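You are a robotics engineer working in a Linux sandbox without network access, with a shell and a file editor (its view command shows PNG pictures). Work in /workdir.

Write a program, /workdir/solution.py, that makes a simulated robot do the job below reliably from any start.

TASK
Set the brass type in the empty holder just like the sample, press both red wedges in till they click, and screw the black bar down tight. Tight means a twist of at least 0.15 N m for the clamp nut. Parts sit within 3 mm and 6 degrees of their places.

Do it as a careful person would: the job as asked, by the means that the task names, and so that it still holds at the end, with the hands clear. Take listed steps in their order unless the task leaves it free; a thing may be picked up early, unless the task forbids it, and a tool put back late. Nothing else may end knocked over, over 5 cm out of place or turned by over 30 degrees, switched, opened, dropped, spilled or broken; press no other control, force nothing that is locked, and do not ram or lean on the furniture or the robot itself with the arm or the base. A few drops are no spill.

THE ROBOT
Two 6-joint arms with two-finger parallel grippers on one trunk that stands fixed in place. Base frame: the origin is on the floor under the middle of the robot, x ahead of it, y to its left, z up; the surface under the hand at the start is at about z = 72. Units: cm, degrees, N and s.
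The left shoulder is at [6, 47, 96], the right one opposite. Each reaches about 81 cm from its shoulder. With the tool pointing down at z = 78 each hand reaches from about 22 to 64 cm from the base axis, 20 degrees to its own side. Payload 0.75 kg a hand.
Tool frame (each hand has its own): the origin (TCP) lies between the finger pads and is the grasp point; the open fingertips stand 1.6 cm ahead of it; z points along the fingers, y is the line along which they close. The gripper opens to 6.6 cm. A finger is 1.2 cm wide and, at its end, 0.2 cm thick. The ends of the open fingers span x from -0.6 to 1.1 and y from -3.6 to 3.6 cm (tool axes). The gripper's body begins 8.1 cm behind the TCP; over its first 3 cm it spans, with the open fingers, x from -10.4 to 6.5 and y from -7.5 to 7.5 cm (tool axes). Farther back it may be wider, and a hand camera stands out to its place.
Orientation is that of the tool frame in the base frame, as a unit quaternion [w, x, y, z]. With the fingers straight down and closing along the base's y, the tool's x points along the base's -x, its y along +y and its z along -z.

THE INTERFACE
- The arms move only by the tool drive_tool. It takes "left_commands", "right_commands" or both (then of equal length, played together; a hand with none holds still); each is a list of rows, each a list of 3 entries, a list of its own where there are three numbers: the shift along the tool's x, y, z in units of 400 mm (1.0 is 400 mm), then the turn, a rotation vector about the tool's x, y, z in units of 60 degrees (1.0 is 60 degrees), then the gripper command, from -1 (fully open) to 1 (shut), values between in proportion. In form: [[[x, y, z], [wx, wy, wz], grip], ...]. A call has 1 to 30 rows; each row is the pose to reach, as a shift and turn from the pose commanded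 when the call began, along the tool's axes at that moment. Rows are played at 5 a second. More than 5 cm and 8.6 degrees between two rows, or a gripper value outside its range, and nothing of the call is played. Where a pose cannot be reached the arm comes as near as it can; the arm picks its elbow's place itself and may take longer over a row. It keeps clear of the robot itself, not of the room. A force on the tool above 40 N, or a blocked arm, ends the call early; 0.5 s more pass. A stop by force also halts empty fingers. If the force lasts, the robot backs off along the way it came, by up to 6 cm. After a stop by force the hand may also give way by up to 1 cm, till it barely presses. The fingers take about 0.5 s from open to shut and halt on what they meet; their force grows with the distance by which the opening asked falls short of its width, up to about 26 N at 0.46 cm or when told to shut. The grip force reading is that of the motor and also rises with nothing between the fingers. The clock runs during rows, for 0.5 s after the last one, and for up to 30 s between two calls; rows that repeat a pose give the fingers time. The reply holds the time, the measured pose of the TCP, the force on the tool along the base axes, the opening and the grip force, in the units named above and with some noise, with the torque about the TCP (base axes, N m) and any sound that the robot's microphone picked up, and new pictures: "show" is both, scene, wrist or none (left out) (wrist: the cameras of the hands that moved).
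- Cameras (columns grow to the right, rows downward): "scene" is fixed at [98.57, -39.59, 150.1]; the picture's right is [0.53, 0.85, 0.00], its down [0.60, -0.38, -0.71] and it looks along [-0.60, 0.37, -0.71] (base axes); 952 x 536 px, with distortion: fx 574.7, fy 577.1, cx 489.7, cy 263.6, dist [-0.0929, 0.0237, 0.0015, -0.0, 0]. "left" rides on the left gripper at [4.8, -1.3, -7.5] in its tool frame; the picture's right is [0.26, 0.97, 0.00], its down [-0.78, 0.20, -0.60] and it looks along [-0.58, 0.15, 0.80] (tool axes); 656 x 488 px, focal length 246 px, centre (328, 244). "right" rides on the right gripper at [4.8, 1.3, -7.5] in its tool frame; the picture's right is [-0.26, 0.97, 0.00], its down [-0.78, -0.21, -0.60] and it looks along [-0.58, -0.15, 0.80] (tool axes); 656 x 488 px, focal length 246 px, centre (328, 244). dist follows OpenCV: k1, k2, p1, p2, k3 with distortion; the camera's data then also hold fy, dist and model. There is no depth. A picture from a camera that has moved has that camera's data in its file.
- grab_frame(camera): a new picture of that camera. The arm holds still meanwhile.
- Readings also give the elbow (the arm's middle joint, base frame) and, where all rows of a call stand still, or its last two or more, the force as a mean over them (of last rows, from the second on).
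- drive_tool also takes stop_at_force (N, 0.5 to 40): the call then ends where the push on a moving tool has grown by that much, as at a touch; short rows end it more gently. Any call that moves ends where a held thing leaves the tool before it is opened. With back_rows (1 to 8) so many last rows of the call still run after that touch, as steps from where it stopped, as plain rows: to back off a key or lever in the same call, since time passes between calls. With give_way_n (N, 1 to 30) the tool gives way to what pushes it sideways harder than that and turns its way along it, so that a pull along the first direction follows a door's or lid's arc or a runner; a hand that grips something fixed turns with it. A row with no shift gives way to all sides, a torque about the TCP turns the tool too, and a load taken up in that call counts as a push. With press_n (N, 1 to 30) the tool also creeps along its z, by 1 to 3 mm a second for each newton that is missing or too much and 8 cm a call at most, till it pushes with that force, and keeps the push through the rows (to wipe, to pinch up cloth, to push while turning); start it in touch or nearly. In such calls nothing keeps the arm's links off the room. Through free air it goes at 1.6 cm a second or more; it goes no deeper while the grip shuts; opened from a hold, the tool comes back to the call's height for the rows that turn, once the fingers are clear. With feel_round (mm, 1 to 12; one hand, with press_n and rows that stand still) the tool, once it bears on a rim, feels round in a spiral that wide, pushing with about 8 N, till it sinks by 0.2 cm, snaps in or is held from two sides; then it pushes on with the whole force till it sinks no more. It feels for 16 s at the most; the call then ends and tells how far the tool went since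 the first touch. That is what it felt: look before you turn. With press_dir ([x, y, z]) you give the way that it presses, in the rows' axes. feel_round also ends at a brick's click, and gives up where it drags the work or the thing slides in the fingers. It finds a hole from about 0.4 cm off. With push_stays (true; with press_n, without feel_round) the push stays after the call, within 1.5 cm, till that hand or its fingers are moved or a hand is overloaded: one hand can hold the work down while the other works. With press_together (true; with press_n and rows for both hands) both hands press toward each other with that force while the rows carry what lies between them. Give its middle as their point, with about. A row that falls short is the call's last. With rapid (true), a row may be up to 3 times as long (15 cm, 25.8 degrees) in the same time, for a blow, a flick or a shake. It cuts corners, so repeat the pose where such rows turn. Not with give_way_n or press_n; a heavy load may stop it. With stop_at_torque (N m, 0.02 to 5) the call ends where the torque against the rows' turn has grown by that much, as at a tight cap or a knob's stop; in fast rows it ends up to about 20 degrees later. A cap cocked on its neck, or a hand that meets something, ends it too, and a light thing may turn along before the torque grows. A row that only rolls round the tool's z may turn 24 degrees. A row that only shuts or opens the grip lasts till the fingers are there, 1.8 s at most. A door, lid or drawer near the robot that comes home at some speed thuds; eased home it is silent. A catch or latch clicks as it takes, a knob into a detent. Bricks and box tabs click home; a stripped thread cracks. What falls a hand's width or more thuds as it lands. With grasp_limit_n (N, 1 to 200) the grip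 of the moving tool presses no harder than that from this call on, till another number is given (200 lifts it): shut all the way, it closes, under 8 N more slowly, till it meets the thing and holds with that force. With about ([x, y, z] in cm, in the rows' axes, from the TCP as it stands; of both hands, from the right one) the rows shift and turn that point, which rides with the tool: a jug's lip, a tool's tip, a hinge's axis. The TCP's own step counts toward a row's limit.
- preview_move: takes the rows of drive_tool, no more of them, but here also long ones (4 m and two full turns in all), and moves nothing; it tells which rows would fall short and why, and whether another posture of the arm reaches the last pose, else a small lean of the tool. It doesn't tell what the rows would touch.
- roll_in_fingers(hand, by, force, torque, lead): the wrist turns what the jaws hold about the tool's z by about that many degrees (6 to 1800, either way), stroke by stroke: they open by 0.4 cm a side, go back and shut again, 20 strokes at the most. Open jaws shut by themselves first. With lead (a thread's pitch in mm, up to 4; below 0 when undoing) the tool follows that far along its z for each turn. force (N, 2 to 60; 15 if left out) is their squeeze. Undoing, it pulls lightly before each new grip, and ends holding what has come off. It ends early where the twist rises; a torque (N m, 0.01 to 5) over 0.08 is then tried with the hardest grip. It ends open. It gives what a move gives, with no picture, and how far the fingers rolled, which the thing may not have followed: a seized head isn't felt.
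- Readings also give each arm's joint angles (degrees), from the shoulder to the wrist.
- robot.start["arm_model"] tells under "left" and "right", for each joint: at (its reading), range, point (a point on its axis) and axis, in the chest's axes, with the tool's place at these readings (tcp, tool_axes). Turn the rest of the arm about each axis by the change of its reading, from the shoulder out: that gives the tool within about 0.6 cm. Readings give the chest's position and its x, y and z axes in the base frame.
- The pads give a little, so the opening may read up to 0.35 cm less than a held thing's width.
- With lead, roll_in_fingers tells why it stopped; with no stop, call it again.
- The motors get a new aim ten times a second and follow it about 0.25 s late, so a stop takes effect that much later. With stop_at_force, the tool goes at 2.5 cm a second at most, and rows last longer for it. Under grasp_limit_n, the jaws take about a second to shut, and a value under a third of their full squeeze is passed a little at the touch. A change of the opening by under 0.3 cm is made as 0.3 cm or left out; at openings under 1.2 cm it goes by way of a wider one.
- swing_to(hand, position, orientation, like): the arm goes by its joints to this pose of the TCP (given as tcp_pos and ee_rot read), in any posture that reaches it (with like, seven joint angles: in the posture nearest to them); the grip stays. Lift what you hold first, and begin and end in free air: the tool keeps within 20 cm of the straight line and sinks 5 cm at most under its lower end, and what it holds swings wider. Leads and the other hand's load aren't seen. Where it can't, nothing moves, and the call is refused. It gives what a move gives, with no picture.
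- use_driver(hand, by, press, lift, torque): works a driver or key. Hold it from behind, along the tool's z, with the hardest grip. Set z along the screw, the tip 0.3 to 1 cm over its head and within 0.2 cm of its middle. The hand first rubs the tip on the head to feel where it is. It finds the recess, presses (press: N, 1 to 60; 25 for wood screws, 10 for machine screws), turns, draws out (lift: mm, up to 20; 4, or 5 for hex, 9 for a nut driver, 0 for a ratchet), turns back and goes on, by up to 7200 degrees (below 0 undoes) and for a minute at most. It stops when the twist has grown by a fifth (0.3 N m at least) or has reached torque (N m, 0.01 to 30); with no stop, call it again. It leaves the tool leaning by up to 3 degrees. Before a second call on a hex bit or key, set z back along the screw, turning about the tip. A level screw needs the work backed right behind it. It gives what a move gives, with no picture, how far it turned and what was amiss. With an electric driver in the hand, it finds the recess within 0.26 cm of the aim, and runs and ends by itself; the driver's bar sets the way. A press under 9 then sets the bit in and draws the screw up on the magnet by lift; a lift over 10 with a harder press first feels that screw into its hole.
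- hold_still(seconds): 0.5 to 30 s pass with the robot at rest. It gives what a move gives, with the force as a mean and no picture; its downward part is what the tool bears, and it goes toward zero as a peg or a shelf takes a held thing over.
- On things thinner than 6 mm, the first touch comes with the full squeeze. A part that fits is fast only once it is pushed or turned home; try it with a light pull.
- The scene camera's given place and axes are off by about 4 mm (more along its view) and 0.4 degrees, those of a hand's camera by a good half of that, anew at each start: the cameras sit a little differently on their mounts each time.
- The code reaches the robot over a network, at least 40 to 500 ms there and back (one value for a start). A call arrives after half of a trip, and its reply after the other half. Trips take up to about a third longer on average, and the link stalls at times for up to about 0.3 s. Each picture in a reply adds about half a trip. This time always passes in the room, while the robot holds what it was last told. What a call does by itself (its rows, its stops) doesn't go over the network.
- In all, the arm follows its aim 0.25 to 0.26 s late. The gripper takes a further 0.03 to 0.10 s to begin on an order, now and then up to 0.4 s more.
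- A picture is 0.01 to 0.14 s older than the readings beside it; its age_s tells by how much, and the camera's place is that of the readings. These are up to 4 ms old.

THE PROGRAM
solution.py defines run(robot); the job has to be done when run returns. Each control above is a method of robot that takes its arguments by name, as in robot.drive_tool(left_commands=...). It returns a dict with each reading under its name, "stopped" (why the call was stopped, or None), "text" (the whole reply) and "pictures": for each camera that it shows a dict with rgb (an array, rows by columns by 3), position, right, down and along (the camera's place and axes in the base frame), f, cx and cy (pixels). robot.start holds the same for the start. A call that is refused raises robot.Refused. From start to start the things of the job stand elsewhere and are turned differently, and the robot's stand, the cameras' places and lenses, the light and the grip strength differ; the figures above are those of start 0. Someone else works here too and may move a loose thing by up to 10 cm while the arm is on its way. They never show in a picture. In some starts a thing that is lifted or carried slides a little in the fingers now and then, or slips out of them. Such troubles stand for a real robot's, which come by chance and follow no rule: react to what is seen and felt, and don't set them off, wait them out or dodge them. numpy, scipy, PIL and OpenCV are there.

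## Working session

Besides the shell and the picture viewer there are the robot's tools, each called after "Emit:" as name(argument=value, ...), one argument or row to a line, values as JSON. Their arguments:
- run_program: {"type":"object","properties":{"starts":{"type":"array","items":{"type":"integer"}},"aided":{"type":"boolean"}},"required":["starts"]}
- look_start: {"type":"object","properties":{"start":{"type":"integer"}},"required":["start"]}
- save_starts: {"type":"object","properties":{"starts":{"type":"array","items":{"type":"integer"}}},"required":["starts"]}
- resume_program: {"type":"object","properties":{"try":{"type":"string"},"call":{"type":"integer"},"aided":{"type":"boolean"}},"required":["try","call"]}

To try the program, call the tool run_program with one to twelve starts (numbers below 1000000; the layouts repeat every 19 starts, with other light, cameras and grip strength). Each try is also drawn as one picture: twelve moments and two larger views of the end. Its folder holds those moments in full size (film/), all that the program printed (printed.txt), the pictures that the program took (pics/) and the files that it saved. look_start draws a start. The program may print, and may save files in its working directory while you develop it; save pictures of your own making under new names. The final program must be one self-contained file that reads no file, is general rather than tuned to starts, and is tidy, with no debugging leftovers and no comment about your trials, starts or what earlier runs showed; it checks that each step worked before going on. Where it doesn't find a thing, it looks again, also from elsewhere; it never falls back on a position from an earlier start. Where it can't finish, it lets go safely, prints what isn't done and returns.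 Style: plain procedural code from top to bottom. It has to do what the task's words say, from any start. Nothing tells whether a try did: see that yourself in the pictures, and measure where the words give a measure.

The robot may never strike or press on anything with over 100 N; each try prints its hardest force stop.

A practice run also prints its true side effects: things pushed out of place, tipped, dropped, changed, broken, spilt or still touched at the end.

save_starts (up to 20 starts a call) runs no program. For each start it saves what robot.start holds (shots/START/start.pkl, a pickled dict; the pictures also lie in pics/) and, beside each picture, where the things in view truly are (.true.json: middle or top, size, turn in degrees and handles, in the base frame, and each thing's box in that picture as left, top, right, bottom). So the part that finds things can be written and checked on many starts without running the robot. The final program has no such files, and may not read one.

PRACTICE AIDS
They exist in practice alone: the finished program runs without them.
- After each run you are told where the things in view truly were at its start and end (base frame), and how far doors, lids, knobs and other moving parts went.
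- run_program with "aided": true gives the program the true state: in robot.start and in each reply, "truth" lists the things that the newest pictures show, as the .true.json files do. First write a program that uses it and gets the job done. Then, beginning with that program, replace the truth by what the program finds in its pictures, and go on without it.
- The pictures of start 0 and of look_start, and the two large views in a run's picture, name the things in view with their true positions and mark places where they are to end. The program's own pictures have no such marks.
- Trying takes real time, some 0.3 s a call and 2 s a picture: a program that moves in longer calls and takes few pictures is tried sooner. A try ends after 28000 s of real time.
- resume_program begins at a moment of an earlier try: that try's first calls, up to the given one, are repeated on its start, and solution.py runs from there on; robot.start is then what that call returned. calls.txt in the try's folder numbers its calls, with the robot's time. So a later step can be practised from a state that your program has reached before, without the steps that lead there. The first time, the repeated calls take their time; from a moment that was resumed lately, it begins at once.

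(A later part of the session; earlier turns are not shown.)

```bash
cd /workdir && cat src/70*
```

```text
# ---------------------------------------------------------------- taking and putting down

DENSITY = {"wedge": .001, "nut": .006, "bar": .006}
PLAY = 1.3


def weight_of(kind):
    return sum(np.prod(np.subtract(high, low)) for low, high in SOLIDS[kind]) * DENSITY.get(kind, .007)


@functools.cache
def grasps(kind):
    """Ways to hold a part: tool poses in its frame, the widths between the jaws and what each costs."""
    if kind in ("nut", "bar"):
        width, height = (2 * NUT_RADIUS, .65) if kind == "nut" else (2 * KNOB_RADIUS, 1.6)
        jaws = [(turn(2, yaw), width) for yaw in range(0, 180, 15)]
        spots, tilts = [(0, 0, height + z) for z in (0, .15)], np.arange(-45, 46, 7.5)
    elif kind == "wedge":
        jaws = [(np.eye(4), 2 * WEDGE_HALF), (turn(2, 90), WIDTH[kind]), (turn(0, 90), WEDGE_TOP)]
        spots, tilts = [(x, 0, 1.3 + z) for x, z in ((0, 0), (-.25, 0), (.25, 0), (0, -.3), (0, .3))], np.arange(0, 360, 7.5)
    else:
        slant = np.degrees(np.arctan2(WIDTH[kind], 2 * BODY_HALF))
        jaws = [(np.eye(4), 2 * BODY_HALF), (turn(2, 90), WIDTH[kind])]
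        jaws += [(turn(2, side * slant), size((WIDTH[kind], 2 * BODY_HALF))) for side in (-1, 1)]
        spots = [(x, 0, 1.6 + z) for x, z in ((0, 0), (0, .5), (-.35, .25), (.35, .25), (-.45, .7), (.45, .7))]
        tilts = np.arange(0, 360, 7.5)
    ways = [(frame(spot) @ axes @ turn(1, 180 + tilt) @ turn(2, flip) @ frame(-TIP), width, size(np.subtract(spot, spots[0])))
            for (axes, width), spot, tilt, flip in itertools.product(jaws, spots, tilts, (0, 180))]
    tools, widths, costs = map(np.array, zip(*ways))
    if kind in GLYPHS:
        corners, tips = abs(tools[:, :2, 1]).max(1) < .95, (tools @ frame(TIP))[:, :3, 3]
        past = (tips[:, :2] * tools[:, :2, 2]).sum(1)
        kept = ~corners | ((tools[:, 2, 2] < -.55) & (past > -.01) & (past < .3))
        tools, widths, costs = tools[kept], widths[kept], (costs + 2.5 * corners)[kept]
    return Record(tool=tools, width=widths, cost=costs)


def rough_grasps(part, count=9000):
    """Askew and shallow grasps, which serve only to get a part out of a tight place."""
    ways, uniform = grasps(part.kind), state.random.uniform
    chosen = state.random.choice(np.flatnonzero((part.pose @ ways.tool)[:, 2, 2] < -.6), count)
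    tips = part.pose @ ways.tool[chosen] @ frame(TIP)
    top = carry(part.pose, part_corners(part.kind))[:, 2].max()
    level = abs(tips[:, 2, 1]) < .3
    lift, lean, yaw = uniform(0, 1, count) * (top - .35 - tips[:, 2, 3]), uniform(-20, 20, count), uniform(-15, 15, count)
    askew = nudged(tips, np.c_[np.zeros((count, 2)), lift, tips[:, :3, 0] * lean[:, None] + np.outer(yaw, (0, 0, 1))])
    return Record(tool=(inverse(part.pose) @ askew @ frame(-TIP))[level], width=ways.width[chosen][level],
                  cost=(ways.cost[chosen] + lift + (lean / 20)**2 + (yaw / 15)**2)[level])


def pose_costs(hand, tools, openings, boxes, least=.12):
    """What it costs a hand to work at each tool pose; infinite where it cannot."""
    shape, tools = tools.shape[:-2], tools.reshape(-1, 4, 4)
    openings, costs = np.broadcast_to(openings, shape).ravel(), np.full(len(tools), np.inf)
    chosen = np.flatnonzero(tools[:, 2, 2] < -.6)
    joints, raised = joints_for(hand, tools[chosen]), joints_for(hand, shift(z=5.) @ tools[chosen])
    room = np.minimum(joint_room(joints), joint_room(raised) + 2)
    good = (room > 3) & (abs(joints - raised).max(1) < 40)
    chosen, joints, room = chosen[good], joints[good], room[good]
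    costs[chosen] = 6 / room + 2 * (1 + tools[chosen, 2, 2]) + (35 - joints[:, 2]).clip(0) / 20 + (25 - joints[:, 4]).clip(0) / 20
    for opening in np.unique(openings[chosen]):
        some = chosen[openings[chosen] == opening]
        space = clearance(tools[some], hand_points(opening), boxes, .8)
        costs[some] += np.where(space > least, 6 * (.8 - space)**2, np.inf)
    return costs.reshape(shape)


def cheapest(costs, count):
    order = np.argsort(costs)[:count]
    return order[np.isfinite(costs[order])]


def free_spots(part, count):
    """Places on bare table, well away from other things and within reach of both arms if possible."""
    spots = grid(-13, 5, -16, 40, 0, 1).reshape(-1, 3)
    bare = cv2.blur(table_texture(state.scene)[1], (5 * MAP_SCALE,) * 2)
    bare = sample(bare, (spots[None, :, 1::-1] - MAP[0, 0, 1::-1]) * MAP_SCALE)[0]
    space = np.full(len(spots), 6.)
    for pose, half in obstacles(part):
        space = np.minimum(space, size((abs((spots + (0, 0, 1) - pose[:3, 3]) @ pose[:3, :3]) - half).clip(0)))
    reach = np.max([size(spots[:, :2] - state.model.arms[hand].shoulder[:2, 3]) for hand in HANDS], 0)
    scores = np.where((space > 3) & (bare > .5), space + 3 * bare - reach / 4 + 100, 0)
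    chosen = []
    while len(chosen) < count and scores.max() > 0:
        chosen.append(spots[scores.argmax()])
        scores[size(spots - chosen[-1]) < 5] = 0
    return chosen


def resting_places(part):
    """Poses in which a part may be put down on the table: upright, or also lying if it is not upright now."""
    rests = [np.eye(4)] + (resting_poses(part.kind)[:2 + (part.kind == "wedge")] if part.pose[2, 2] < .7 else [])
    return np.array([frame(spot) @ turn(2, yaw) @ rest for spot in free_spots(part, 4)
                     for yaw in range(0, 360, 15) for rest in rests]).reshape(-1, 4, 4)


def taking_costs(part, ways, play=PLAY, boxes=None, least=.12):
    boxes = obstacles(part) if boxes is None else boxes
    return np.array([ways.cost + pose_costs(hand, part.pose @ ways.tool, ways.width + play, boxes, least) for hand in HANDS])


def plan_grasp(part, goal_costs, direct=True):
    """Chooses a hand and a grasp. Where none serves the goal too, it also gives a pose to put the part down in."""
    ways, boxes, play = grasps(part.kind), obstacles(part), PLAY
    take, finish = taking_costs(part, ways), np.array([goal_costs(hand, ways.tool, ways.width) for hand in HANDS])
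    h, way = np.unravel_index((take + finish).argmin(), take.shape)
    best = Record(cost=(take + finish)[h, way] if direct else np.inf, hand=HANDS[h], grasp=ways.tool[way],
                  width=ways.width[way], play=play, stop=None)
    if best.cost < 9:
        return best
    stops = resting_places(part)

    def at_stops(hand, options, some):
        return pose_costs(hand, stops[:, None] @ options.tool[some], options.width[some] + PLAY, boxes) + options.cost[some]

    onward = np.full(len(stops), np.inf)
    for hand, last in zip(HANDS, finish):
        some = cheapest(last + ways.cost + 3 * (ways.cost > .45), 40)
        onward = np.minimum(onward, (at_stops(hand, ways, some) + last[some]).min(1, initial=np.inf))
    if part.pose[2, 2] < .7:
        between = np.hstack([at_stops(hand, ways, np.flatnonzero(ways.cost == 0)) for hand in HANDS])
        for _ in range(2):
            onward = np.minimum(onward, 3 + (between + (between + onward[:, None]).min(0, initial=np.inf)).min(1))
    for rough in (False, True):
        if rough:
            ways, play = rough_grasps(part), .9
            take = taking_costs(part, ways, play, least=-.05) + 4
        for hand, first in zip(HANDS, take):
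            some = cheapest(first, 30) if rough else np.union1d(cheapest(first, 30), cheapest(first + 99 * (ways.cost > 0), 60))
            costs = at_stops(hand, ways, some) + first[some] + onward[:, None] + 3
            if costs.min(initial=np.inf) < best.cost:
                stop, way = np.unravel_index(costs.argmin(), costs.shape)
                best = Record(cost=costs.min(), hand=hand, grasp=ways.tool[some[way]], width=ways.width[some[way]],
                              play=play, stop=stops[stop])
        if take.min() < 3.5 and np.isfinite(best.cost):
            break
    return best


def hover(hand, tool):
    """Brings the hand over a pose, at the height for travel."""
    height = max(TRAVEL_HEIGHT - carry(tool, riding_points(hand))[:, 2].min(), .5)
    joints = joints_for(hand, shift(z=height) @ tool)
    if joint_room(joints) < -1:
        raise Trouble("a pose is out of reach")
    travel(hand, joints)


def fit_in_hand(view, kind, tool, grasp):
    """The best of several fits round the grasp that is expected: a score, and the part's pose."""
    view = Record(**{**vars(view), "hidden": cv2.erode(view.hidden, np.ones((13, 13)))})
    tip, best = tool @ frame(TIP), (-1, None)
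    spread = np.array({"bar": [.15, .1, .1, .5, 2, 1], "wedge": [.2, .12, .2, .3, .3, .3]}.get(kind, [.2, .12, .2, 1.5, 3, 1.5]))
    swings = {"bar": (-5, 5), "wedge": ()}.get(kind, (-14, 14))
    slides = [(x, z, 0) for x, z in ((0, 0), (-.2, 0), (.2, 0), (0, .4), (-.45, 0), (.45, 0), (0, -.4), (-.4, .6), (.4, .6), (0, 1))]
    for tried, (x, z, swing) in enumerate(slides + [(x, z, swing) for swing in swings for x, z, _ in slides[::2]]):
        start = tip @ shift(x, 0, z) @ turn(1, swing) @ frame(-TIP) @ inverse(grasp)
        pose, share, misfit = fit_part([view], kind, start, spread, tip, reaches=(5, 3, 2), silhouette=CONTRAST if kind == "wedge" else None)
        slid = gap(tip, pose @ grasp @ frame(TIP))
        best = max(best, (share * (1 - misfit) - .06 * size(slid[:3]) - .003 * size(slid[3:]), pose), key=lambda fit: fit[0])
        if tried >= 2 and best[0] > .7:
            break
    return best


def see_in_hand(part, over_holder=False):
    """Finds out how a part now sits between the fingers. Over the holder, the grasp takes up the arm's error too."""
    hand = part.hand
    view = snap(hand)
    score, part.pose = fit_in_hand(view, part.kind, tool_now(hand), part.grasp)
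    say('in hand', part.kind, score, state.opening[hand], gap(frame(TIP), inverse(tool_now(hand)) @ part.pose @ part.grasp @ frame(TIP)))  # DEV
    if score < .25 or state.opening[hand] < part.width - .6:
        raise Trouble("the " + part.kind + " is not in the hand as it should be")
    if over_holder:
        seen = inverse(view.pose) @ part.pose
        sight_holder(view, part.pose[:3, 3])
        part.pose = view.pose @ seen
    part.grasp = inverse(part.pose) @ tool_now(hand)


def sight_costs(hand, tools):
    """What it costs that the hand's camera looks at the fingertips aslant and not from straight above."""
    ray = tools[..., :3, :3] @ (TIP - MOUNT[hand][:3, 3])
    return 15 * (1 + ray[..., 2] / size(ray))


def take(part, plan):
    """Picks a part up, after a last look from just above. Tells whether it still lay where it was."""
    hand = plan.hand
    say('plan', part.kind, hand, float(plan.cost), gap(np.eye(4), part.pose), 'tilt', np.degrees(np.arccos(-(part.pose @ plan.grasp)[2, 2])), 'w', plan.width, plan.stop is not None and gap(np.eye(4), plan.stop))  # DEV
    state.asked[hand] = FULL_OPENING
    hover(hand, part.pose @ plan.grasp)
    view = snap(hand)
    pose, share, _ = fit_part([view], part.kind, part.pose, ON_TABLE * [1, 1, 4, 2, 2, part.kind != "nut"],
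                              others=obstacles(part), reaches=(8, 5, 3, 2))
    if share < .55:
        say('not there', share)  # DEV
        forget(part)
        take_stock(view)
        survey(state.last_seen)
        return False
    part.pose, tool = pose, pose @ plan.grasp
    state.asked[hand] = plan.width + plan.play
    move(hand, [shift(z=tool_now(hand)[2, 3] - tool[2, 3] - .3) @ tool, tool])
    settle(hand, tool)
    set_jaws(hand, 0, 4)
    if abs(state.opening[hand] - plan.width + .15) > .4:
        set_jaws(hand, plan.width + plan.play)
        raise Trouble("the fingers missed the " + part.kind)
    grasp = inverse(part.pose) @ tool_now(hand)
    part.grasp, part.hand, part.width = nudged(plan.grasp, np.r_[grasp[:3, 3] - plan.grasp[:3, 3], 0, 0, 0]), hand, plan.width
    part.grasp = part.grasp @ shift(y=-(inverse(plan.grasp) @ part.grasp)[1, 3])
    state.load[hand] = weight_of(part.kind)
    rise(hand)
    return True


def let_go(part, play=PLAY):
    hand = part.hand
    part.pose = tool_now(hand) @ inverse(part.grasp)
    part.hand, state.load[hand] = None, 0.
    set_jaws(hand, part.width + play)


def put_down(part, pose, checked=True):
    hand = part.hand
    hover(hand, pose @ part.grasp)
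    if checked:
        see_in_hand(part)
    move(hand, [shift(z=.8) @ pose @ part.grasp, shift(z=-.25) @ pose @ part.grasp], 6.)
    let_go(part)
    part.pose, part.up = shift(*part.pose[:2, 3] - pose[:2, 3]) @ pose, pose[:3, 2]
    rise(hand)


def loose_parts(kind):
    """The parts of a kind that are not yet in place; only those in the holder if there are any."""
    parts = [part for part in state.parts if part.kind == kind and not part.placed]
    return [part for part in parts if carry(part.pose, part_corners(kind))[:, 2].min() > .7] or parts


def fetch(kind, goal_costs):
    """Gets a loose part of a kind into a hand, held in a way that suits its goal."""
    looks = 0
    survey()
    for _ in range(16):
        unclear = [part for part in loose_parts(kind) if kind == "wedge" and size(part.up) < .3]
        if unclear and looks < 8:
            take_stock(look(middle(unclear[0])[None], np.ones(1), 16)[0])
            survey(middle(unclear[0]))
            looks += 1
            continue
        plan, part = min(((plan_grasp(part, goal_costs), part) for part in loose_parts(kind)), key=lambda pair: pair[0].cost)
        if not np.isfinite(plan.cost):
            raise Trouble("no hand can get at the " + kind)
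        if take(part, plan):
            if plan.stop is None:
                return part
            put_down(part, plan.stop)
    raise Trouble("the " + kind + " could not be picked up")


def inspect(part, hand, guesses, spread):
    """Looks at a part in the holder with a hand that is over it. Gives the pose that fits best, and its score."""
    set_jaws(hand, FULL_OPENING, 2)
    view = snap(hand)
    sight_holder(view, part.pose[:3, 3])
    fits = [fit_part([view], part.kind, guess, np.array(spread), others=obstacles(part), reaches=(10, 6, 3, 2),
                     silhouette=None if part.kind == "wedge" else CONTRAST) for guess in guesses]
    pose, share, misfit = max(fits, key=lambda fit: fit[1] * (1 - fit[2]))
    say('inspected', part.kind, gap(guesses[0], pose), share, misfit)  # DEV
    return pose, share * (1 - misfit)


def forget(part):
    """Drops a part from the list, so that it is sought anew."""
    state.parts = [other for other in state.parts if other is not part]
    state.last_seen = middle(part)


def free_hands():
    """Puts down whatever a hand still holds, and lifts both hands clear."""
    for hand in HANDS:
        part = held_by(hand)
        set_jaws(hand, state.asked[hand] if part else max(state.asked[hand], state.opening[hand] + .6))
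        if part:
            part.pose = tool_now(hand) @ inverse(part.grasp)
        if part and state.opening[hand] < part.width - .8:
            forget(part)
            state.load[hand] = 0.
        rise(hand)
        if held_by(hand):
            stops = resting_places(part)
            costs = pose_costs(hand, stops @ part.grasp, part.width + PLAY, obstacles(), 0.)
            if not np.isfinite(costs).any():
                raise Trouble("there is no place to put the " + part.kind + " down")
            put_down(part, stops[costs.argmin()], checked=False)


FINGER_TURNS = np.array([turn(2, azimuth) @ turn(1, 180 - tilt) @ turn(2, roll) for azimuth in range(0, 360, 15)
                         for tilt in np.arange(0, 53, 7.5) for roll in range(0, 360, 15)])


def choose_finger(tools, costs_for):
    """The hand and the pose, out of many, that serve best to push a part with the shut fingertips."""
    costs = np.array([costs_for(hand) + (abs(state.joints[hand] - PARKED).max() < 8) * .3
                      + abs(np.nan_to_num(joints_for(hand, tools)) - state.joints[hand]).max(1) / 600 for hand in HANDS])
    if not np.isfinite(costs).any():
        return None, None
    hand, way = np.unravel_index(costs.argmin(), costs.shape)
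    say('finger', HANDS[hand], float(costs.min()), 'tilt', np.degrees(np.arccos(-tools[way, 2, 2])), joints_for(HANDS[hand], tools[way]))  # DEV
    return HANDS[hand], tools[way]


def poke_pose(part, point):
    """A hand, and a pose in which its shut fingertips bear on a point of a part from above."""
    tools = FINGER_TURNS.copy()
    tips = np.vstack([finger_corners(0, side)[0] for side in (-1, 1)]) @ np.swapaxes(tools[:, :3, :3], 1, 2)
    bearing = np.exp(-tips[..., 2:] / .15)
    tools[:, :3, 3] = point - np.c_[((tips * bearing).sum(1) / bearing.sum(1))[:, :2], tips[..., 2].min(1)]
    return choose_finger(tools, lambda hand: pose_costs(hand, tools, 0., obstacles(part), 0.)
                         + (np.nan_to_num(joints_for(hand, tools)[:, 1]) - 61).clip(0))


def shove_pose(part, azimuth, length):
    """A hand, and a pose in which its shut fingertips bear low on a part's side, to push it a length along."""
    course = frame(part.pose[:3, 3]) @ turn(2, azimuth)
    low, high = (bound(carry(inverse(course) @ part.pose, part_corners(part.kind)[-8:]), 0) for bound in (np.min, np.max))
    tools = course @ shift(low[0], 0, 1) @ FINGER_TURNS @ frame(-TIP)
    turns = FINGER_TURNS[np.max([joint_room(joints_for(hand, tools)) for hand in HANDS], 0) > -3]
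    spots = frame(grid(0, 0, .45 - high[1], high[1] - .45, 0, (high[1] - .45) / 1.01)[:, 0])
    tools = (shift(z=np.arange(.5, 1.5, .3))[:, None, None] @ spots[:, None] @ turns @ frame(-TIP)).reshape(-1, 4, 4)
    points = np.vstack([np.linspace(*finger_corners(0, side)[:2], 30)[:20, 2:].reshape(-1, 3) for side in (-1, 1)])
    x, y, z = np.moveaxis(np.float32(points @ np.swapaxes(tools[:, :3, :3], 1, 2) + tools[:, None, :3, 3]), -1, 0)
    x = np.where((abs(y) < high[1] + .1) & (z < high[2] + .15), x, -9)
    bearing = np.exp((x - x.max(1, keepdims=True)) / .05)
    side, height = ((values * bearing).sum(1) / bearing.sum(1) for values in (y, z))
    costs = 4 * (height - .6).clip(0) + abs(side) + 2 * (x.max(1) - x[:, [0, 1, 40, 41]].max(1))
    chosen = cheapest(np.where(height < 1.7, costs, np.inf), 9000)
    tools = course @ shift(low[0] - x.max(1)[chosen]) @ tools[chosen]
    before, after = (course @ shift(step) @ inverse(course) @ tools for step in (-.4, length + .1))
    say('shove options', len(chosen))  # DEV
    state.debug = height[chosen], side[chosen], tools  # DEV
    return choose_finger(tools, lambda hand: costs[chosen] + (
        pose_costs(hand, before, 0., obstacles(part), .05) + pose_costs(hand, after, 0., obstacles(part), .05)) / 2)


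def reach_finger(hand, part, tool):
    """Brings shut fingertips to just above a pose. Gives what makes up for the arm's error there."""
    state.asked[hand] = FULL_OPENING
    hover(hand, tool)
    view = snap(hand)
    sight_holder(view, part.pose[:3, 3])
    error = tool_now(hand) @ state.model.arms[hand].mount @ inverse(view.pose)
    set_jaws(hand, 0.)
    move(hand, [error @ shift(z=2.) @ tool, error @ shift(z=.5) @ tool], 6.)
    return error


def press(part, point, forces):
    """Presses down on a point of a part, harder and harder. Tells whether it clicked."""
    hand, tool = poke_pose(part, point)
    if not hand:
        raise Trouble("no finger can get at the " + part.kind)
    tool = reach_finger(hand, part, tool) @ tool
    settle(hand, shift(z=.4) @ tool, (.15, .15, .3))
    state.heard = ""
    for force in (0, *forces):
        move(hand, [tool], 6., [(0, 0, -force)], rest=3)
        say('press', force, gap(tool @ frame(TIP), tool_now(hand) @ frame(TIP))[:3], state.joints[hand][1], state.heard, felt(hand)[0])  # DEV
        if "snap" in state.heard or "click" in state.heard:
            break
    rise(hand)
    return "snap" in state.heard or "click" in state.heard


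def shove(part, azimuth, length, force=1.):
    """Pushes a part that stands in the holder a length along. Gives the hand, if one could get at it."""
    hand, tool = shove_pose(part, azimuth, length)
    if hand:
        way = turn(2, azimuth)[:3, 0]
        tool = reach_finger(hand, part, frame(-.4 * way) @ tool) @ tool
        move(hand, [frame(-.4 * way) @ tool], 6.)
        move(hand, [frame(length * way) @ tool] * 2, 2.5, [.7 * way, force * way], rest=2)
        say('shoved', gap(frame(length * way) @ tool @ frame(TIP), tool_now(hand) @ frame(TIP))[:3])  # DEV
        move(hand, [frame(max(length - .5, -.4) * way) @ shift(z=.2) @ tool])
        part.pose = frame(length * way) @ part.pose
        rise(hand)
    return hand
```

```bash
cd /workdir && cat src/80* src/90* src/95*; cat dev/harness.py dev/full.py
```

```text
# ---------------------------------------------------------------- the rows of type

def read_sample():
    """The places of all types in the holder, row by row, as the sample shows them."""
    points = carry(state.sample, np.vstack([grid(x, x, -7, 6, FLOOR + GLYPH_TOP, 1)[0] for x in (-ROW_X, ROW_X)]))
    x, y = state.sample[:2, 3]
    weights, letters = np.ones(len(points)), []
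    for _ in range(8):
        view, shown = look(points, weights, 19)
        weights *= 1 - .7 * shown
        for find in spot_faces(view, list(GLYPHS), FLOOR, (x - 7, x + 7, y - 11, y + 11)):
            find.place = carry(inverse(state.sample), find.pose[:3, 3])
            same = [old for old in letters if size(old.place - find.place) < 1.2]
            if abs(abs(find.place[0]) - ROW_X) < 1.2 and all(old.match < find.match for old in same):
                letters = [old for old in letters if size(old.place - find.place) >= 1.2] + [find]
        slots, whole = [], True
        for row_x in (ROW_X, -ROW_X):
            row = sorted((find for find in letters if find.place[0] * row_x > 0), key=lambda find: find.place[1])
            widths = np.array([WIDTH[find.kind] for find in row])
            places = np.cumsum(widths) - widths / 2 - CHANNEL_END
            whole &= abs(2 * CHANNEL_END - widths.sum() - WIDTH["wedge"]) < .6 and all(find.match > .8 for find in row)
            whole = whole and np.ptp(places - [find.place[1] for find in row]) < .45
            slots += [Record(kind=find.kind, x=row_x, y=place, part=None,
                             yaw=90 * np.sign((inverse(state.sample) @ find.pose)[1, 0])) for find, place in zip(row, places)]
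        if whole:
            return slots
    raise Trouble("the sample could not be read")


def leaning(slot, lean, y, inward=0., lift=0., yaw=None):
    """A type's pose in its channel, tipped over one edge of its foot, which lies by the wall."""
    side = np.sign(lean) or 1
    edge = shift(slot.x + side * (CHANNEL_HALF - .06 - FOOT_TOP * np.sin(np.radians(abs(lean))) - inward), y, FLOOR + lift)
    return edge @ turn(1, lean) @ shift(-side * FOOT_HALF) @ turn(2, slot.yaw if yaw is None else yaw)


def slim_obstacles(x):
    """The obstacles, with the types in one row shortened: fingers may brush along these."""
    return [(pose, half - (0, .2 * (abs(pose[0, 3] - x) < .5 and pose[2, 3] > RIM), 0)) for pose, half in obstacles()]


def row_slack(x):
    """How far the last type in a row stands short of its place."""
    slots = [slot for slot in state.slots if slot.x == x and slot.part]
    return max(slots[-1].part.pose[1, 3] - slots[-1].y, 0) if slots else 0.


def ways_into_row(slot, hand, tools, widths):
    """Ways to bring a type into its row, and what each costs with each grasp.

    Held across the row, a type is slid home in the hand. Otherwise it is let go short of its place.
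    """
    boxes, across = obstacles(), abs(tools[:, 1, 1]) > .95
    free = slot.y + row_slack(slot.x)
    room = CHANNEL_END - .15 - free - WIDTH[slot.kind] / 2
    ways, costs = [], []
    for yaw, lean, ahead in itertools.product((slot.yaw, -slot.yaw)[:1 + (slot.kind == "flower")], (-16, -24, 16), (.6, 1.3)):
        start = free + min(ahead, room)
        entry = pose_costs(hand, leaning(slot, lean, start, .6, .3, yaw) @ tools, widths, boxes) + ahead
        for rest, short in itertools.product(np.sign(lean) * np.array([0, 5, 9]), (0, start - slot.y)):
            some = np.flatnonzero(np.isfinite(entry) & (across | (short > 0)))
            last = leaning(slot, rest, slot.y + short, yaw=yaw) @ tools[some]
            cost = np.full(len(tools), np.inf)
            cost[some] = entry[some] / 2 + abs(rest) / 8 + 3 * (short > 0) + (
                pose_costs(hand, last, widths[some] + .5, boxes, 0) if short else pose_costs(hand, last, widths[some], slim_obstacles(slot.x), 0)) / 2
            ways.append(Record(yaw=yaw, lean=lean, start=start, rest=rest, short=short))
            costs.append(cost)
    return ways, np.array(costs)


def choose_way(part, ways_for, first_pose):
    """Carries a part over the start of its best way, looks how it is held, and chooses the way anew."""
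    ways, costs = ways_for(part.hand, part.grasp[None], np.array([part.width]))
    way = ways[costs.argmin()]
    hover(part.hand, first_pose(way) @ part.grasp)
    see_in_hand(part, over_holder=True)
    ways, costs = ways_for(part.hand, part.grasp[None], np.array([part.width]))
    say('way', costs.argmin(), way if isinstance(way, Record) else gap(np.eye(4), ways[costs.argmin()]), float(costs.min()))  # DEV
    return ways[costs.argmin()] if np.isfinite(costs.min()) else way


def inspect_type(slot, part, hand):
    """Makes sure that a type stands flat in its channel, and notes where."""
    y, yaw = part.pose[1, 3], 90 * np.sign(part.pose[1, 0])
    guesses = [leaning(slot, lean, y, inward, yaw=yaw) for lean, inward in ((0, 0), (-13, .3), (13, .3))]
    pose, score = inspect(part, hand, guesses, (.3, .4, .15, 2, 3, 3))
    part.placed = score > .4 and size(gap(guesses[0], pose)[3:]) < 6 and abs(pose[0, 3] - slot.x) < .35
    part.pose, slot.part = (leaning(slot, 0, pose[1, 3], yaw=yaw), part) if part.placed else (pose, None)
    if score <= .4:
        forget(part)
    if not part.placed:
        raise Trouble("the " + part.kind + " does not stand flat in its row")


def set_type(slot):
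    ways_for = functools.partial(ways_into_row, slot)
    if not slot.part:
        part = fetch(slot.kind, lambda *grasp: ways_for(*grasp)[1].min(0))
        hand = part.hand
        way = choose_way(part, ways_for, lambda way: leaning(slot, way.lean, way.start, .6, .35, way.yaw))
        side = np.sign(way.lean)
        entry = leaning(slot, way.lean, way.start, .6, .35, way.yaw) @ part.grasp
        move(hand, [shift(z=2.) @ entry, entry])
        poses = [leaning(slot, way.lean, way.start, 0, .3, way.yaw), leaning(slot, way.lean, way.start, yaw=way.yaw),
                 leaning(slot, way.rest, way.start, yaw=way.yaw)]
        move(hand, [pose @ part.grasp for pose in poses], 4., [(2 * side, 0, 0), (2 * side, 0, -3), (side, 0, -3)])
        say('down', gap(poses[-1], tool_now(hand) @ inverse(part.grasp)), state.opening[hand], state.joints[hand][1])  # DEV
        last = leaning(slot, way.rest, slot.y + way.short, yaw=way.yaw)
        if not way.short:
            move(hand, [last @ part.grasp] * 2, 4., [(0, 0, 0), (0, -4, -1)], rest=2)
            say('slid', gap(last, tool_now(hand) @ inverse(part.grasp)))  # DEV
        ease(hand)
        let_go(part, .6 if way.short else PLAY)
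        part.pose = leaning(slot, 0, slot.y + way.short, yaw=way.yaw)
        rise(hand)
        inspect_type(slot, part, hand)
    for _ in range(2):
        if row_slack(slot.x) > .35:
            hand = shove(slot.part, -90, row_slack(slot.x), 2.)
            if hand:
                inspect_type(slot, slot.part, hand)
    for other in state.slots:
        if other.part and other.x == slot.x:
            other.part.pose[1, 3] = min(other.part.pose[1, 3], other.y + row_slack(slot.x))


# ---------------------------------------------------------------- the wedges

WEDGE_Y = CHANNEL_END - .84


def ways_for_wedge(x, hand, tools, widths):
    """Poses in which a wedge is let go at the end of a row, and what each costs with each grasp.

    Held along the row, it has to slant back over the channel's end, to leave room for a finger.
    """
    ways, costs, across = [], [], abs(tools[:, 1, 1]) > .95
    for yaw, lean, slant in itertools.product((-90, 90), range(0, -31, -6), (0, 12, 18, 24)):
        end = shift(x - WEDGE_HALF, CHANNEL_END - .05, RIM + .2) @ turn(0, -slant) @ shift(0, WEDGE_Y + .05 - CHANNEL_END, FLOOR - RIM)
        ways.append(end @ turn(1, lean) @ shift(WEDGE_HALF) @ turn(2, yaw))
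        some = np.flatnonzero(across == (slant == 0))
        costs.append(np.full(len(tools), np.inf))
        costs[-1][some] = abs(lean) / 6 + slant / 4 + pose_costs(
            hand, ways[-1] @ tools[some], widths[some] + .4, obstacles() if slant else slim_obstacles(x), 0)
    return ways, np.array(costs)


def set_wedge(x):
    ways_for = functools.partial(ways_for_wedge, x)
    part = fetch("wedge", lambda *grasp: ways_for(*grasp)[1].min(0))
    hand, aside = part.hand, shift(y=.4 + row_slack(x), z=.75)
    way = choose_way(part, ways_for, lambda way: aside @ way)
    move(hand, [shift(z=2.) @ aside @ way @ part.grasp, aside @ way @ part.grasp])
    if abs(way[1, 2]) < .1:
        move(hand, [shift(y=-.15, z=.75) @ way @ part.grasp] * 2, 3., [(0, 0, 0), (0, -2.5, 0)], rest=2)
        say('packed', gap(way, tool_now(hand) @ inverse(part.grasp)))  # DEV
    move(hand, [shift(y=-.05, z=.75) @ way @ part.grasp])
    see_in_hand(part, over_holder=True)
    move(hand, [shift(y=-.07, z=.5) @ way @ part.grasp, way @ part.grasp], 3.)
    settle(hand, way @ part.grasp, (.09, .1, .15), inverse(part.grasp)[:3, 3], tries=8)
    let_go(part, .6)
    seat = shift(x, WEDGE_Y, FLOOR) @ turn(2, 90 * np.sign(way[1, 0]))
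    part.pose, part.up = seat, seat[:3, 2]
    rise(hand)
    guesses = [nudged(seat, (0, y, z, lean, 0, 0)) for y, z, lean in ((0, 0, 0), (.5, .6, 18), (-.2, .3, -18))]
    part.pose, score = inspect(part, hand, guesses, (.3, .2, .15, 4, 3, 3))
    miss = gap(seat, part.pose)
    if score < .4:
        forget(part)
    if score < .4 or miss[2] > .45 or size(miss[3:5]) > 9:
        raise Trouble("the wedge does not stand in its gap")
    if not press(part, carry(part.pose, (0, 0, WEDGE_TOP)), (8, 14, 19, 24, 29)):
        raise Trouble("the wedge did not click")
    part.placed, part.pose = True, seat
    for slot in state.slots:
        if slot.x == x:
            slot.part.pose[1, 3] = slot.y


# ---------------------------------------------------------------- the bar and its nuts

BAR_SEAT, NUT_SEAT, THREAD_START, PITCH = RIM, RIM + BAR_TOP + .06, 3.48, .1
TIGHT = .2


def ways_onto_studs(kind, y, hand, tools, widths):
    """Poses of the bar or a nut on the tips of the studs, and what each costs with each grasp."""
    ways = shift(0, y, STUD_TOP) @ turn(2, np.arange(90, 450, 180 if kind == "bar" else 15))
    lowered = shift(z=-1.) @ ways[:, None] @ tools
    askew = 8 * abs(tools[:, 1, 1]) * (kind == "bar")
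    return ways, pose_costs(hand, lowered, widths + .8, obstacles(), .05) + sight_costs(hand, lowered) + askew


def slip_onto_studs(kind, y):
    """Brings the holes of the bar or a nut onto the studs, one after the other. Gives the part and that pose."""
    ways_for = functools.partial(ways_onto_studs, kind, y)
    part = fetch(kind, lambda *grasp: ways_for(*grasp)[1].min(0))
    hand, goal = part.hand, choose_way(part, ways_for, lambda way: way)
    holes = np.array([(-STUD_Y, 0, 0), (STUD_Y, 0, 0)] if kind == "bar" else [(0, 0, 0)])

    def holding(heights):
        return shift(z=heights.mean()) @ goal @ turn(1, np.degrees((heights[0] - heights[-1]) / (2 * STUD_Y))) @ part.grasp

    move(hand, [holding(np.array([.7]))], 6.)
    for _ in range(12):
        see_in_hand(part, over_holder=True)
        miss = carry(part.pose, holes) - carry(goal, holes)
        say('holes', *miss)  # DEV
        on = (miss[:, 2] < -.22) & (size(miss[:, :2]) < .3)
        if on.all():
            return part, goal
        heights, hole = np.where(on, -.55, .4), on.argmin()
        heights[hole] = .25
        move(hand, [holding(heights)], 4.)
        settle(hand, holding(heights), (.06, .06, .15), carry(inverse(part.grasp), holes[hole]), tries=6)
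        heights[hole] = -.55
        move(hand, [holding(heights)], 3., rest=2)
    raise Trouble("the " + kind + " did not go onto the studs")


def set_bar():
    part = loose_parts("bar")[0]
    if part.pose[2, 3] < 1:
        part, goal = slip_onto_studs("bar", 0)
        hand = part.hand
        move(hand, [shift(z=-1.) @ goal @ part.grasp], 3.)
        ease(hand)
        let_go(part, .8)
        part.pose = shift(z=BAR_SEAT - STUD_TOP) @ goal
        rise(hand)
    seat = shift(z=BAR_SEAT) @ turn(2, 90 * np.sign(part.pose[1, 0]))
    for _ in range(3):
        hand = look(grid(0, 0, -STUD_Y, STUD_Y, 3, 2)[0], np.ones(11), 18)[0].hand
        part.pose, score = inspect(part, hand, [shift(z=z) @ seat for z in (0, .8, 1.6)], (.1, .1, .4, 2, 2, .5))
        ends = carry(part.pose, [(-STUD_Y, 0, 0), (STUD_Y, 0, 0)])
        say('ends', *ends)  # DEV
        if score < .4:
            forget(part)
            break
        if ends[:, 2].max() < BAR_SEAT + .4:
            part.placed, part.pose = True, seat
            return
        press(part, carry(part.pose, (8.5 * np.sign(ends[1, 2] - ends[0, 2]), 0, BAR_TOP)), (4, 8))
    raise Trouble("the bar does not lie on its seat")


def plan_stroke(nut):
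    """A hand, and its poses along the longest turn that it can give a nut whose underside is at z = 0."""
    best, boxes, y = (0, None, None), obstacles(nut), nut.pose[1, 3]
    for hand, tilt in itertools.product(HANDS, np.arange(-45, 46, 7.5)):
        tools = shift(0, y, .5) @ turn(2, -np.arange(0, 540, 7.5)) @ turn(1, 180 + tilt) @ frame(-TIP)
        low, high = (shift(z=level) @ tools for level in (NUT_SEAT, STUD_TOP))
        costs = np.maximum(*(pose_costs(hand, poses, 2 * NUT_RADIUS + 1, boxes, 0.) for poses in (low, high)))
        costs[1:][abs(np.diff(joints_for(hand, low), axis=0)).max(1) > 20] = np.inf
        for first, count in itertools.product(range(48), range(4, 22)):
            score = count / (count + 12) / (1 + costs[first:first + count + 1].max() / 6)
            if score > best[0]:
                best = (score, hand, tools[first:first + count + 1])
    if not best[0]:
        raise Trouble("no hand can turn the nut")
    return best[1:]


def inspect_nut(nut, hand):
    """Makes sure that a nut is on its stud. Gives the height of its underside."""
    guesses = [shift(0, nut.pose[1, 3], z) for z in (nut.pose[2, 3], NUT_SEAT, THREAD_START, STUD_TOP)]
    pose, score = inspect(nut, hand, guesses, (.1, .1, .3, 1, 1, .1))
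    if score < .4 or size(pose[:2, 3] - nut.pose[:2, 3]) > .3:
        forget(nut)
        raise Trouble("the nut is not on its stud")
    return pose[2, 3]


def screw_nut(y):
    nut = next((part for part in state.parts if part.kind == "nut" and part.placed and part.pose[1, 3] == y), None)
    if not nut:
        nut, goal = slip_onto_studs("nut", y)
        hand = nut.hand
        move(hand, [shift(z=THREAD_START - STUD_TOP) @ goal @ nut.grasp] * 2, 3., [(0, 0, 0), (0, 0, -5)], rest=2)
        ease(hand)
        let_go(nut, .8)
        nut.placed, nut.pose = True, shift(0, y, THREAD_START)
        rise(hand)
    hand, stroke = plan_stroke(nut)
    say('stroke', hand, len(stroke), np.degrees(np.arccos(-stroke[0, 2, 2])))  # DEV
    hover(hand, shift(z=nut.pose[2, 3]) @ stroke[0])
    inspect_nut(nut, hand)
    stops, turned = 0, 0.
    while stops < 2 and turned < 4500:
        tools = shift(z=nut.pose[2, 3]) @ stroke
        state.asked[hand] = 2 * NUT_RADIUS + 1
        reached = size(gap(tools, tool_now(hand))[:, 3:]).argmin()
        move(hand, list(tools[reached::-1]) if turned else [shift(z=2.) @ tools[0], tools[0]], 12.)
        settle(hand, tools[0], (.2, .2, .15))
        set_jaws(hand, 0)
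        if abs(state.opening[hand] - 2 * NUT_RADIUS + .1) > .35:
            raise Trouble("the fingers missed the nut")
        angles = 7.5 * np.arange(len(tools))
        whole = move(hand, list(shift(z=-PITCH * angles[1:] / 360) @ tools[1:]), 12., stop_at_torque=TIGHT)
        angle = max(angles[size(gap(tools, tool_now(hand))[:, 3:]).argmin()], 1.)
        say('turned', angle, turned, whole, state.opening[hand], carry(tool_now(hand), TIP), felt(hand)[1])  # DEV
        turned, stops = turned + angle, 0 if whole else stops + 1 if angle < 50 else 1
        nut.pose[2, 3] = max(nut.pose[2, 3] - PITCH * angle / 360, NUT_SEAT)
        set_jaws(hand, 2 * NUT_RADIUS + 1, 2)
    rise(hand)
    if inspect_nut(nut, hand) > NUT_SEAT + .35 or stops < 2:
        raise Trouble("the nut is not down tight")


# ---------------------------------------------------------------- the job

def get_bearings(robot):
    """Finds the holder and the sample, and takes the first measure of the arms' errors."""
    begin(robot)
    state.parts, state.slots, state.wanted = [], [], Counter()
    state.random, state.last_seen = np.random.default_rng(0), None
    _, state.sample = spot_holder(state.scene, np.eye(4), True)
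    state.sample_boxes = [box(state.sample, (-5.3, -12.6, 0), (5.3, 12.6, 1.9)),
                          box(state.sample, (-4.1, -11.8, 0), (4.1, 11.8, 4.6))]
    for hand in HANDS:
        reset_aim(hand)
        sight_camera(make_view(robot.start["pictures"][hand], hand), ((22, 0), (5, 0), (3, 3)))
    calibrate()


def find_everything():
    state.slots = state.slots or read_sample()
    state.wanted = Counter([slot.kind for slot in state.slots] + ["wedge", "wedge", "bar", "nut", "nut"])
    survey()


def make_room():
    """Moves parts away from the holder that the fingers could not get at once the rows are filled."""
    rows = [solid for slot in state.slots for solid in part_boxes(slot.kind, leaning(slot, 0, slot.y))]

    def hemmed_in(part):
        if part.kind == "bar" or size((abs(middle(part)[:2]) - (HOLDER_X, HOLDER_Y)).clip(0)) > 8:
            return False
        return taking_costs(part, grasps(part.kind), boxes=obstacles(part) + rows).min() > max(
            3, taking_costs(part, grasps(part.kind)).min().clip(None, 9) + .5)

    for _ in range(10):
        plans = [(plan_grasp(part, lambda hand, tools, widths: np.zeros(len(tools)), direct=False), part)
                 for part in state.parts if hemmed_in(part)]
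        plan, part = min(plans, key=lambda pair: pair[0].cost, default=(None, None))
        if not plan or not np.isfinite(plan.cost):
            return
        if take(part, plan):
            put_down(part, plan.stop)


def attempt(step, *arguments):
    """Does a step; where it goes wrong, frees the hands, finds what was lost and tries again."""
    for tries_left in range(5, -1, -1):
        try:
            if tries_left < 5:
                free_hands()
                survey(state.last_seen)
            return step(*arguments)
        except (Trouble, state.robot.Refused) as trouble:
            say('TROUBLE', str(trouble)[:150])  # DEV
            if not tries_left:
                raise


def job_steps():
    yield "finding the parts", find_everything
    yield "making room", make_room
    for slot in state.slots:
        yield "setting the " + slot.kind, functools.partial(set_type, slot)
    for x in (ROW_X, -ROW_X):
        yield "pressing a wedge in", functools.partial(set_wedge, x)
    yield "laying the bar on", set_bar
    for y in (-STUD_Y, STUD_Y):
        yield "screwing a nut down", functools.partial(screw_nut, y)


def clear_hands():
    free_hands()
    for hand in HANDS:
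        travel(hand, PARKED)


def run(robot):
    get_bearings(robot)
    steps = job_steps()
    for name, step in steps:
        try:
            attempt(step)
        except (Trouble, robot.Refused) as trouble:
            print(f"Not done: {name} ({trouble}), and what follows it:", ", ".join(name for name, _ in steps))
    try:
        attempt(clear_hands)
    except (Trouble, robot.Refused) as trouble:
        print(f"Not done: taking the hands clear ({trouble})")

# ================= dev harness
import pickle, time, traceback, os, sys
LOG = []
class Spy:
    def __init__(self, robot):
        self.r = robot; self.start = robot.start; self.Refused = robot.Refused; self.n = 0; self.tag = ''
    def __getattr__(self, name):
        def call(**kw):
            r = getattr(self.r, name)(**kw); self.n += 1
            e = {k: v for k, v in r.items() if k != 'pictures'}
            e['pictures'] = {c: {k: (cv2.imencode('.png', v, [cv2.IMWRITE_PNG_COMPRESSION, 1])[1] if k == 'rgb' else v) for k, v in p.items()} for c, p in (r.get('pictures') or {}).items()}
            e.update(name=name, n=self.n, tag=self.tag, kw={k: v for k, v in kw.items() if not k.endswith('commands')},
                     moved=[k[:-9] for k in kw if k.endswith('commands')], rows=max([len(v) for k, v in kw.items() if k.endswith('commands')] + [0]),
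                     aim0=dict(state.aim), values=state.values.copy(), load=dict(state.load), asked=dict(state.asked))
            if LOG: LOG[-1]['aim'] = dict(state.aim)
            LOG.append(e); return r
        return call
def say(*a):
    with open('say.txt', 'a') as f: print('%4d %6.1f' % (state.robot.n, state.reply['clock']), *[np.round(x, 2) if isinstance(x, (np.ndarray, float)) else x for x in a], file=f)
def dump():
    if LOG: LOG[-1]['aim'] = dict(state.aim)
    keep = {k: v for k, v in vars(state).items() if k not in ('robot',)}
    pickle.dump((LOG, keep), open('log.pkl', 'wb'))
def checkpoint(name):
    keep = {k: v for k, v in vars(state).items() if k not in ('robot',)}
    pickle.dump(keep, open('cp_%s.pkl' % name, 'wb')); say('checkpoint', name)
def restore(robot, path):
    vars(state).update(pickle.load(open(path, 'rb'))); state.robot = robot; take_readings(robot.start)
job_run = run
def run(robot):
    np.set_printoptions(linewidth=200, suppress=True)
    try: main(Spy(robot))
    except Exception:
        print(traceback.format_exc()[-900:])
    finally: dump()
def truth_of(name):
    r = state.robot.grab_frame(camera='scene')
    return [(t['centre'], t['yaw'], t['tilt']) for t in r.get('truth', []) if name in t['name']]
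def heard():
    t = state.reply['text']; return t[t.index('heard'):][:40].split('\n')[0] if 'heard' in t else ''
def rel(name):
    r = state.robot.grab_frame(camera='scene')
    return ' '.join('%s y%d t%d' % (t['centre'], t['yaw'], t['tilt']) for t in r.get('truth', []) if name in t['name'])
def felt(hand):
    r = state.reply; return np.array(r.get(hand + '_mean force', r[hand + '_ft_force'])), np.array(r[hand + '_wrist_torque'])
def whole(robot, first=0, last=99):
    """runs steps first..last with checkpoints"""
    for i, (name, step) in enumerate(job_steps()):
        if first <= i <= last:
            checkpoint('s%d' % i); say('STEP', i, name); t0 = time.process_time()
            try: attempt(step)
            except (Trouble, robot.Refused) as t:
                print('FAILED', i, name, t); break
            say('cpu', time.process_time() - t0)
    checkpoint('end'); attempt(clear_hands); print('clock', state.reply['clock'])
def main(robot):
    state.robot = robot
    get_bearings(robot)
    whole(robot)
```

```bash
cd /workdir && cat s.sh f.sh dev/lg.py dev/t37.py dev/t32.py; ls -d */ | head -30; ls tries 2>/dev/null | tail -12
```

```text
#!/bin/bash
# s.sh [run] : the say log of the latest (or given) run
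d=${1:-$(ls -d /workdir/runs/* | tail -1)}; [ -d "$d" ] || d=/workdir/runs/$1
sed 's/np.float64//g; s/namespace//g; s/  */ /g' $d/say.txt | cut -c1-170
#!/bin/bash
# f.sh run from-pattern [lines] [filter-out] : trimmed say log
./s.sh $1 | sed -n "/$2/,\$p" | grep -v "holder\|cpu\|checkpoint\|${4:-zzz}" | sed 's/\[ /[/g; s/ \]/]/g; s/\b0\././g; s/^ //' | head -${3:-40} | cut -c1-140
import sys,pickle,time; sys.path[:0]=['/workdir/dev','/workdir/tools']
from core import *; import core
from common import save
np.set_printoptions(linewidth=200,suppress=True,precision=2)
def openlog(d):
    L,S=pickle.load(open(f'/workdir/runs/{d}/log.pkl','rb'));vars(state).update(S)
    for e in L:
        if 'left_tcp_pos' in e: take_readings(e);e['q']=dict(state.joints)
    return L
def viewof(e,h=None,model=True):
    h=h or [c for c in e['pictures'] if c!='scene'][0];p=dict(e['pictures'][h]);p['rgb']=cv2.imdecode(p['rgb'],1)
    if h=='scene':
        v=make_view(p);v.pose=state.model.scene;return v
    take_readings(e);state.load=dict(e['load']);return make_view(p,h)
def overlay(v,kind,poses,c,half=50,k=4):
    x0,y0=np.clip(np.round(c).astype(int)-half,0,np.array(v.image.shape[1::-1])-2*half)
    im=cv2.resize(v.image[y0:y0+2*half,x0:x0+2*half],None,fx=k,fy=k,interpolation=cv2.INTER_CUBIC).clip(0,255).astype(np.uint8)
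    for pose,col in zip(poses,[(0,255,0),(0,255,255),(255,255,0),(255,0,255)]):
        e=part_edges(kind,carry(inverse(pose),v.pose[:3,3]))
        for p in project(v,carry(pose,e[:,:3])): cv2.circle(im,tuple(((p-[x0,y0]+.5)*k).astype(int)),1,col,-1)
    return im
def at(L,n):
    e=[e for e in L if set(e.get('pictures') or ())-{'scene'} and e['n']>=n][0];state.values=e['values'];state.model=build_model(state.values);return viewof(e)
def sheet(ims,n=3,name='m'):
    n=min(len(ims),n)
    while len(ims)%n: ims.append(ims[0]*0)
    save('/workdir/v/%s.png'%name,np.vstack([np.hstack(ims[i:i+n]) for i in range(0,len(ims),n)]))
def cp(run,name): return pickle.load(open(f'/workdir/runs/{run}/cp_{name}.pkl','rb'))
from lg import *
core.say=lambda *a:None
ims=[]
L=openlog('031_start9')
for n,p in ((53,None),(60,(2.54,-2.6,3)),(92,(2.54,-3,3))):
    v=at(L,n);ims.append(overlay(v,'wedge',[],project(v,carry(tool_pose(v.hand,v.joints),TIP) if p is None else np.array(p)),66,3))
L=openlog('031_start14')
for n,p in ((133,None),(159,None),(166,(2.54,1,3))):
    v=at(L,n);ims.append(overlay(v,'wedge',[],project(v,carry(tool_pose(v.hand,v.joints),TIP) if p is None else np.array(p)),66,3))
sheet(ims,3)
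from lg import *
import sys
L,S=pickle.load(open(f'/workdir/runs/{sys.argv[1]}/log.pkl','rb'));name=sys.argv[2];a=int(sys.argv[3]) if len(sys.argv)>3 else 0;last=None
for e in L:
    if e['n']>=a and e.get('truth'):
        s=' '.join('%s y%d t%d'%(t['centre'],t['yaw'],t['tilt']) for t in e['truth'] if name in t['name'] and t['centre'][2]>73.9)
        if s and s!=last: print(e['n'],s)
        last=s
dev/
pics/
runs/
shots/
src/
start0/
tools/
v/
```

```bash
cd /workdir && for r in 030_start1 030_start5 030_start14 031_start0 031_start6 031_start9 031_start14; do echo $r; ./s.sh $r | grep "inspected" | awk '{printf "%s:%s %s/%s; ", $1, $4, $(NF-1), $NF}' | sed 's/\b0\././g' | cut -c1-420; echo; ./s.sh $r | grep "not there" | awk '{printf "%s:%s ", $1, $NF}' | cut -c1-200; echo; done
```

```text
030_start1
36:K .95/.11; 52:E .97/.07; 67:E 1.0/.04; 98:P .91/.15; 115:S .91/.14; 130:flower .83/.24; 148:W .97/.1; 165:A .99/.13; 180:R .96/.11; 195:M .98/.1; 210:flower .97/.13; 247:wedge .79/.16; 277:wedge .92/.13; 314:wedge .94/.09; 346:wedge .99/.04; 378:wedge .96/.06; 415:wedge .95/.07; 

133:0.22 

030_start5
56:K .89/.2; 73:E .99/.04; 88:E .8/.2; 98:E .83/.26; 115:P 1.0/.08; 144:S 1.0/.16; 160:flower .99/.12; 177:W 1.0/.08; 192:A 1.0/.05; 207:R .98/.14; 224:M .98/.15; 241:flower .95/.16; 281:wedge .9/.12; 312:wedge .91/.12; 344:wedge .81/.14; 376:wedge .93/.04; 409:wedge .74/.17; 444:wedge .84/.21; 

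26:0.04 40:0.36 226:0.48 

030_start14
53:K .93/.15; 67:E .94/.14; 82:E .98/.09; 97:P .97/.11; 


031_start0
66:K .93/.16; 81:E .92/.18; 92:E 1.0/.08; 107:E 1.0/.04; 117:E .99/.08; 132:P .99/.07; 142:P .82/.19; 158:S .99/.11; 173:flower 1.0/.08; 188:W .9/.19; 204:A 1.0/.07; 230:R .96/.14; 245:M .98/.11; 261:flower .99/.13; 286:wedge .88/.25; 321:wedge .83/.32; 348:wedge .76/.21; 379:wedge .93/.13; 405:wedge .9/.14; 434:wedge .97/.13; 475:wedge 1.0/.05; 

51:0.34 206:0.19 

031_start6
48:K 1.0/.1; 62:E .44/.43; 90:E .96/.1; 107:E .99/.14; 123:P .86/.27; 138:S .93/.17; 153:flower .99/.11; 169:W .91/.23; 184:A .9/.21; 200:R .93/.21; 215:M .51/.37; 490:M .91/.21; 505:flower .97/.12; 525:wedge .82/.2; 553:wedge .97/.07; 582:wedge .99/.1; 620:wedge .92/.11; 657:wedge .96/.06; 702:bar .95/.16; 730:nut .68/.47; 

69:0.41 73:0.47 221:0.53 225:0.54 229:0.33 231:0.51 235:0.31 239:0.32 243:0.31 247:0.54 251:0.51 255:0.47 259:0.53 263:0.53 267:0.33 271:0.54 275:0.54 279:0.54 285:0.28 287:0.53 291:0.53 295:0.33 299:

031_start9
45:K 1.0/.04; 60:E .29/.19; 92:E .47/.45; 

137:0.21 260:0.29 348:0.32 

031_start14
66:K .92/.14; 82:E .94/.16; 92:E .93/.13; 140:E .92/.15; 151:E .85/.16; 166:P .4/.45; 

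48:0.08 173:0.25 175:0.35 179:0.28 184:0.43 186:0.42 188:0.41 191:0.35 196:0.0 201:0.24 203:0.32 205:0.36 209:0.13 215:0.13 221:0.33 223:0.39 225:0.38 230:0.17 235:0.21 237:0.41 241:0.37 246:0.39 248:
```

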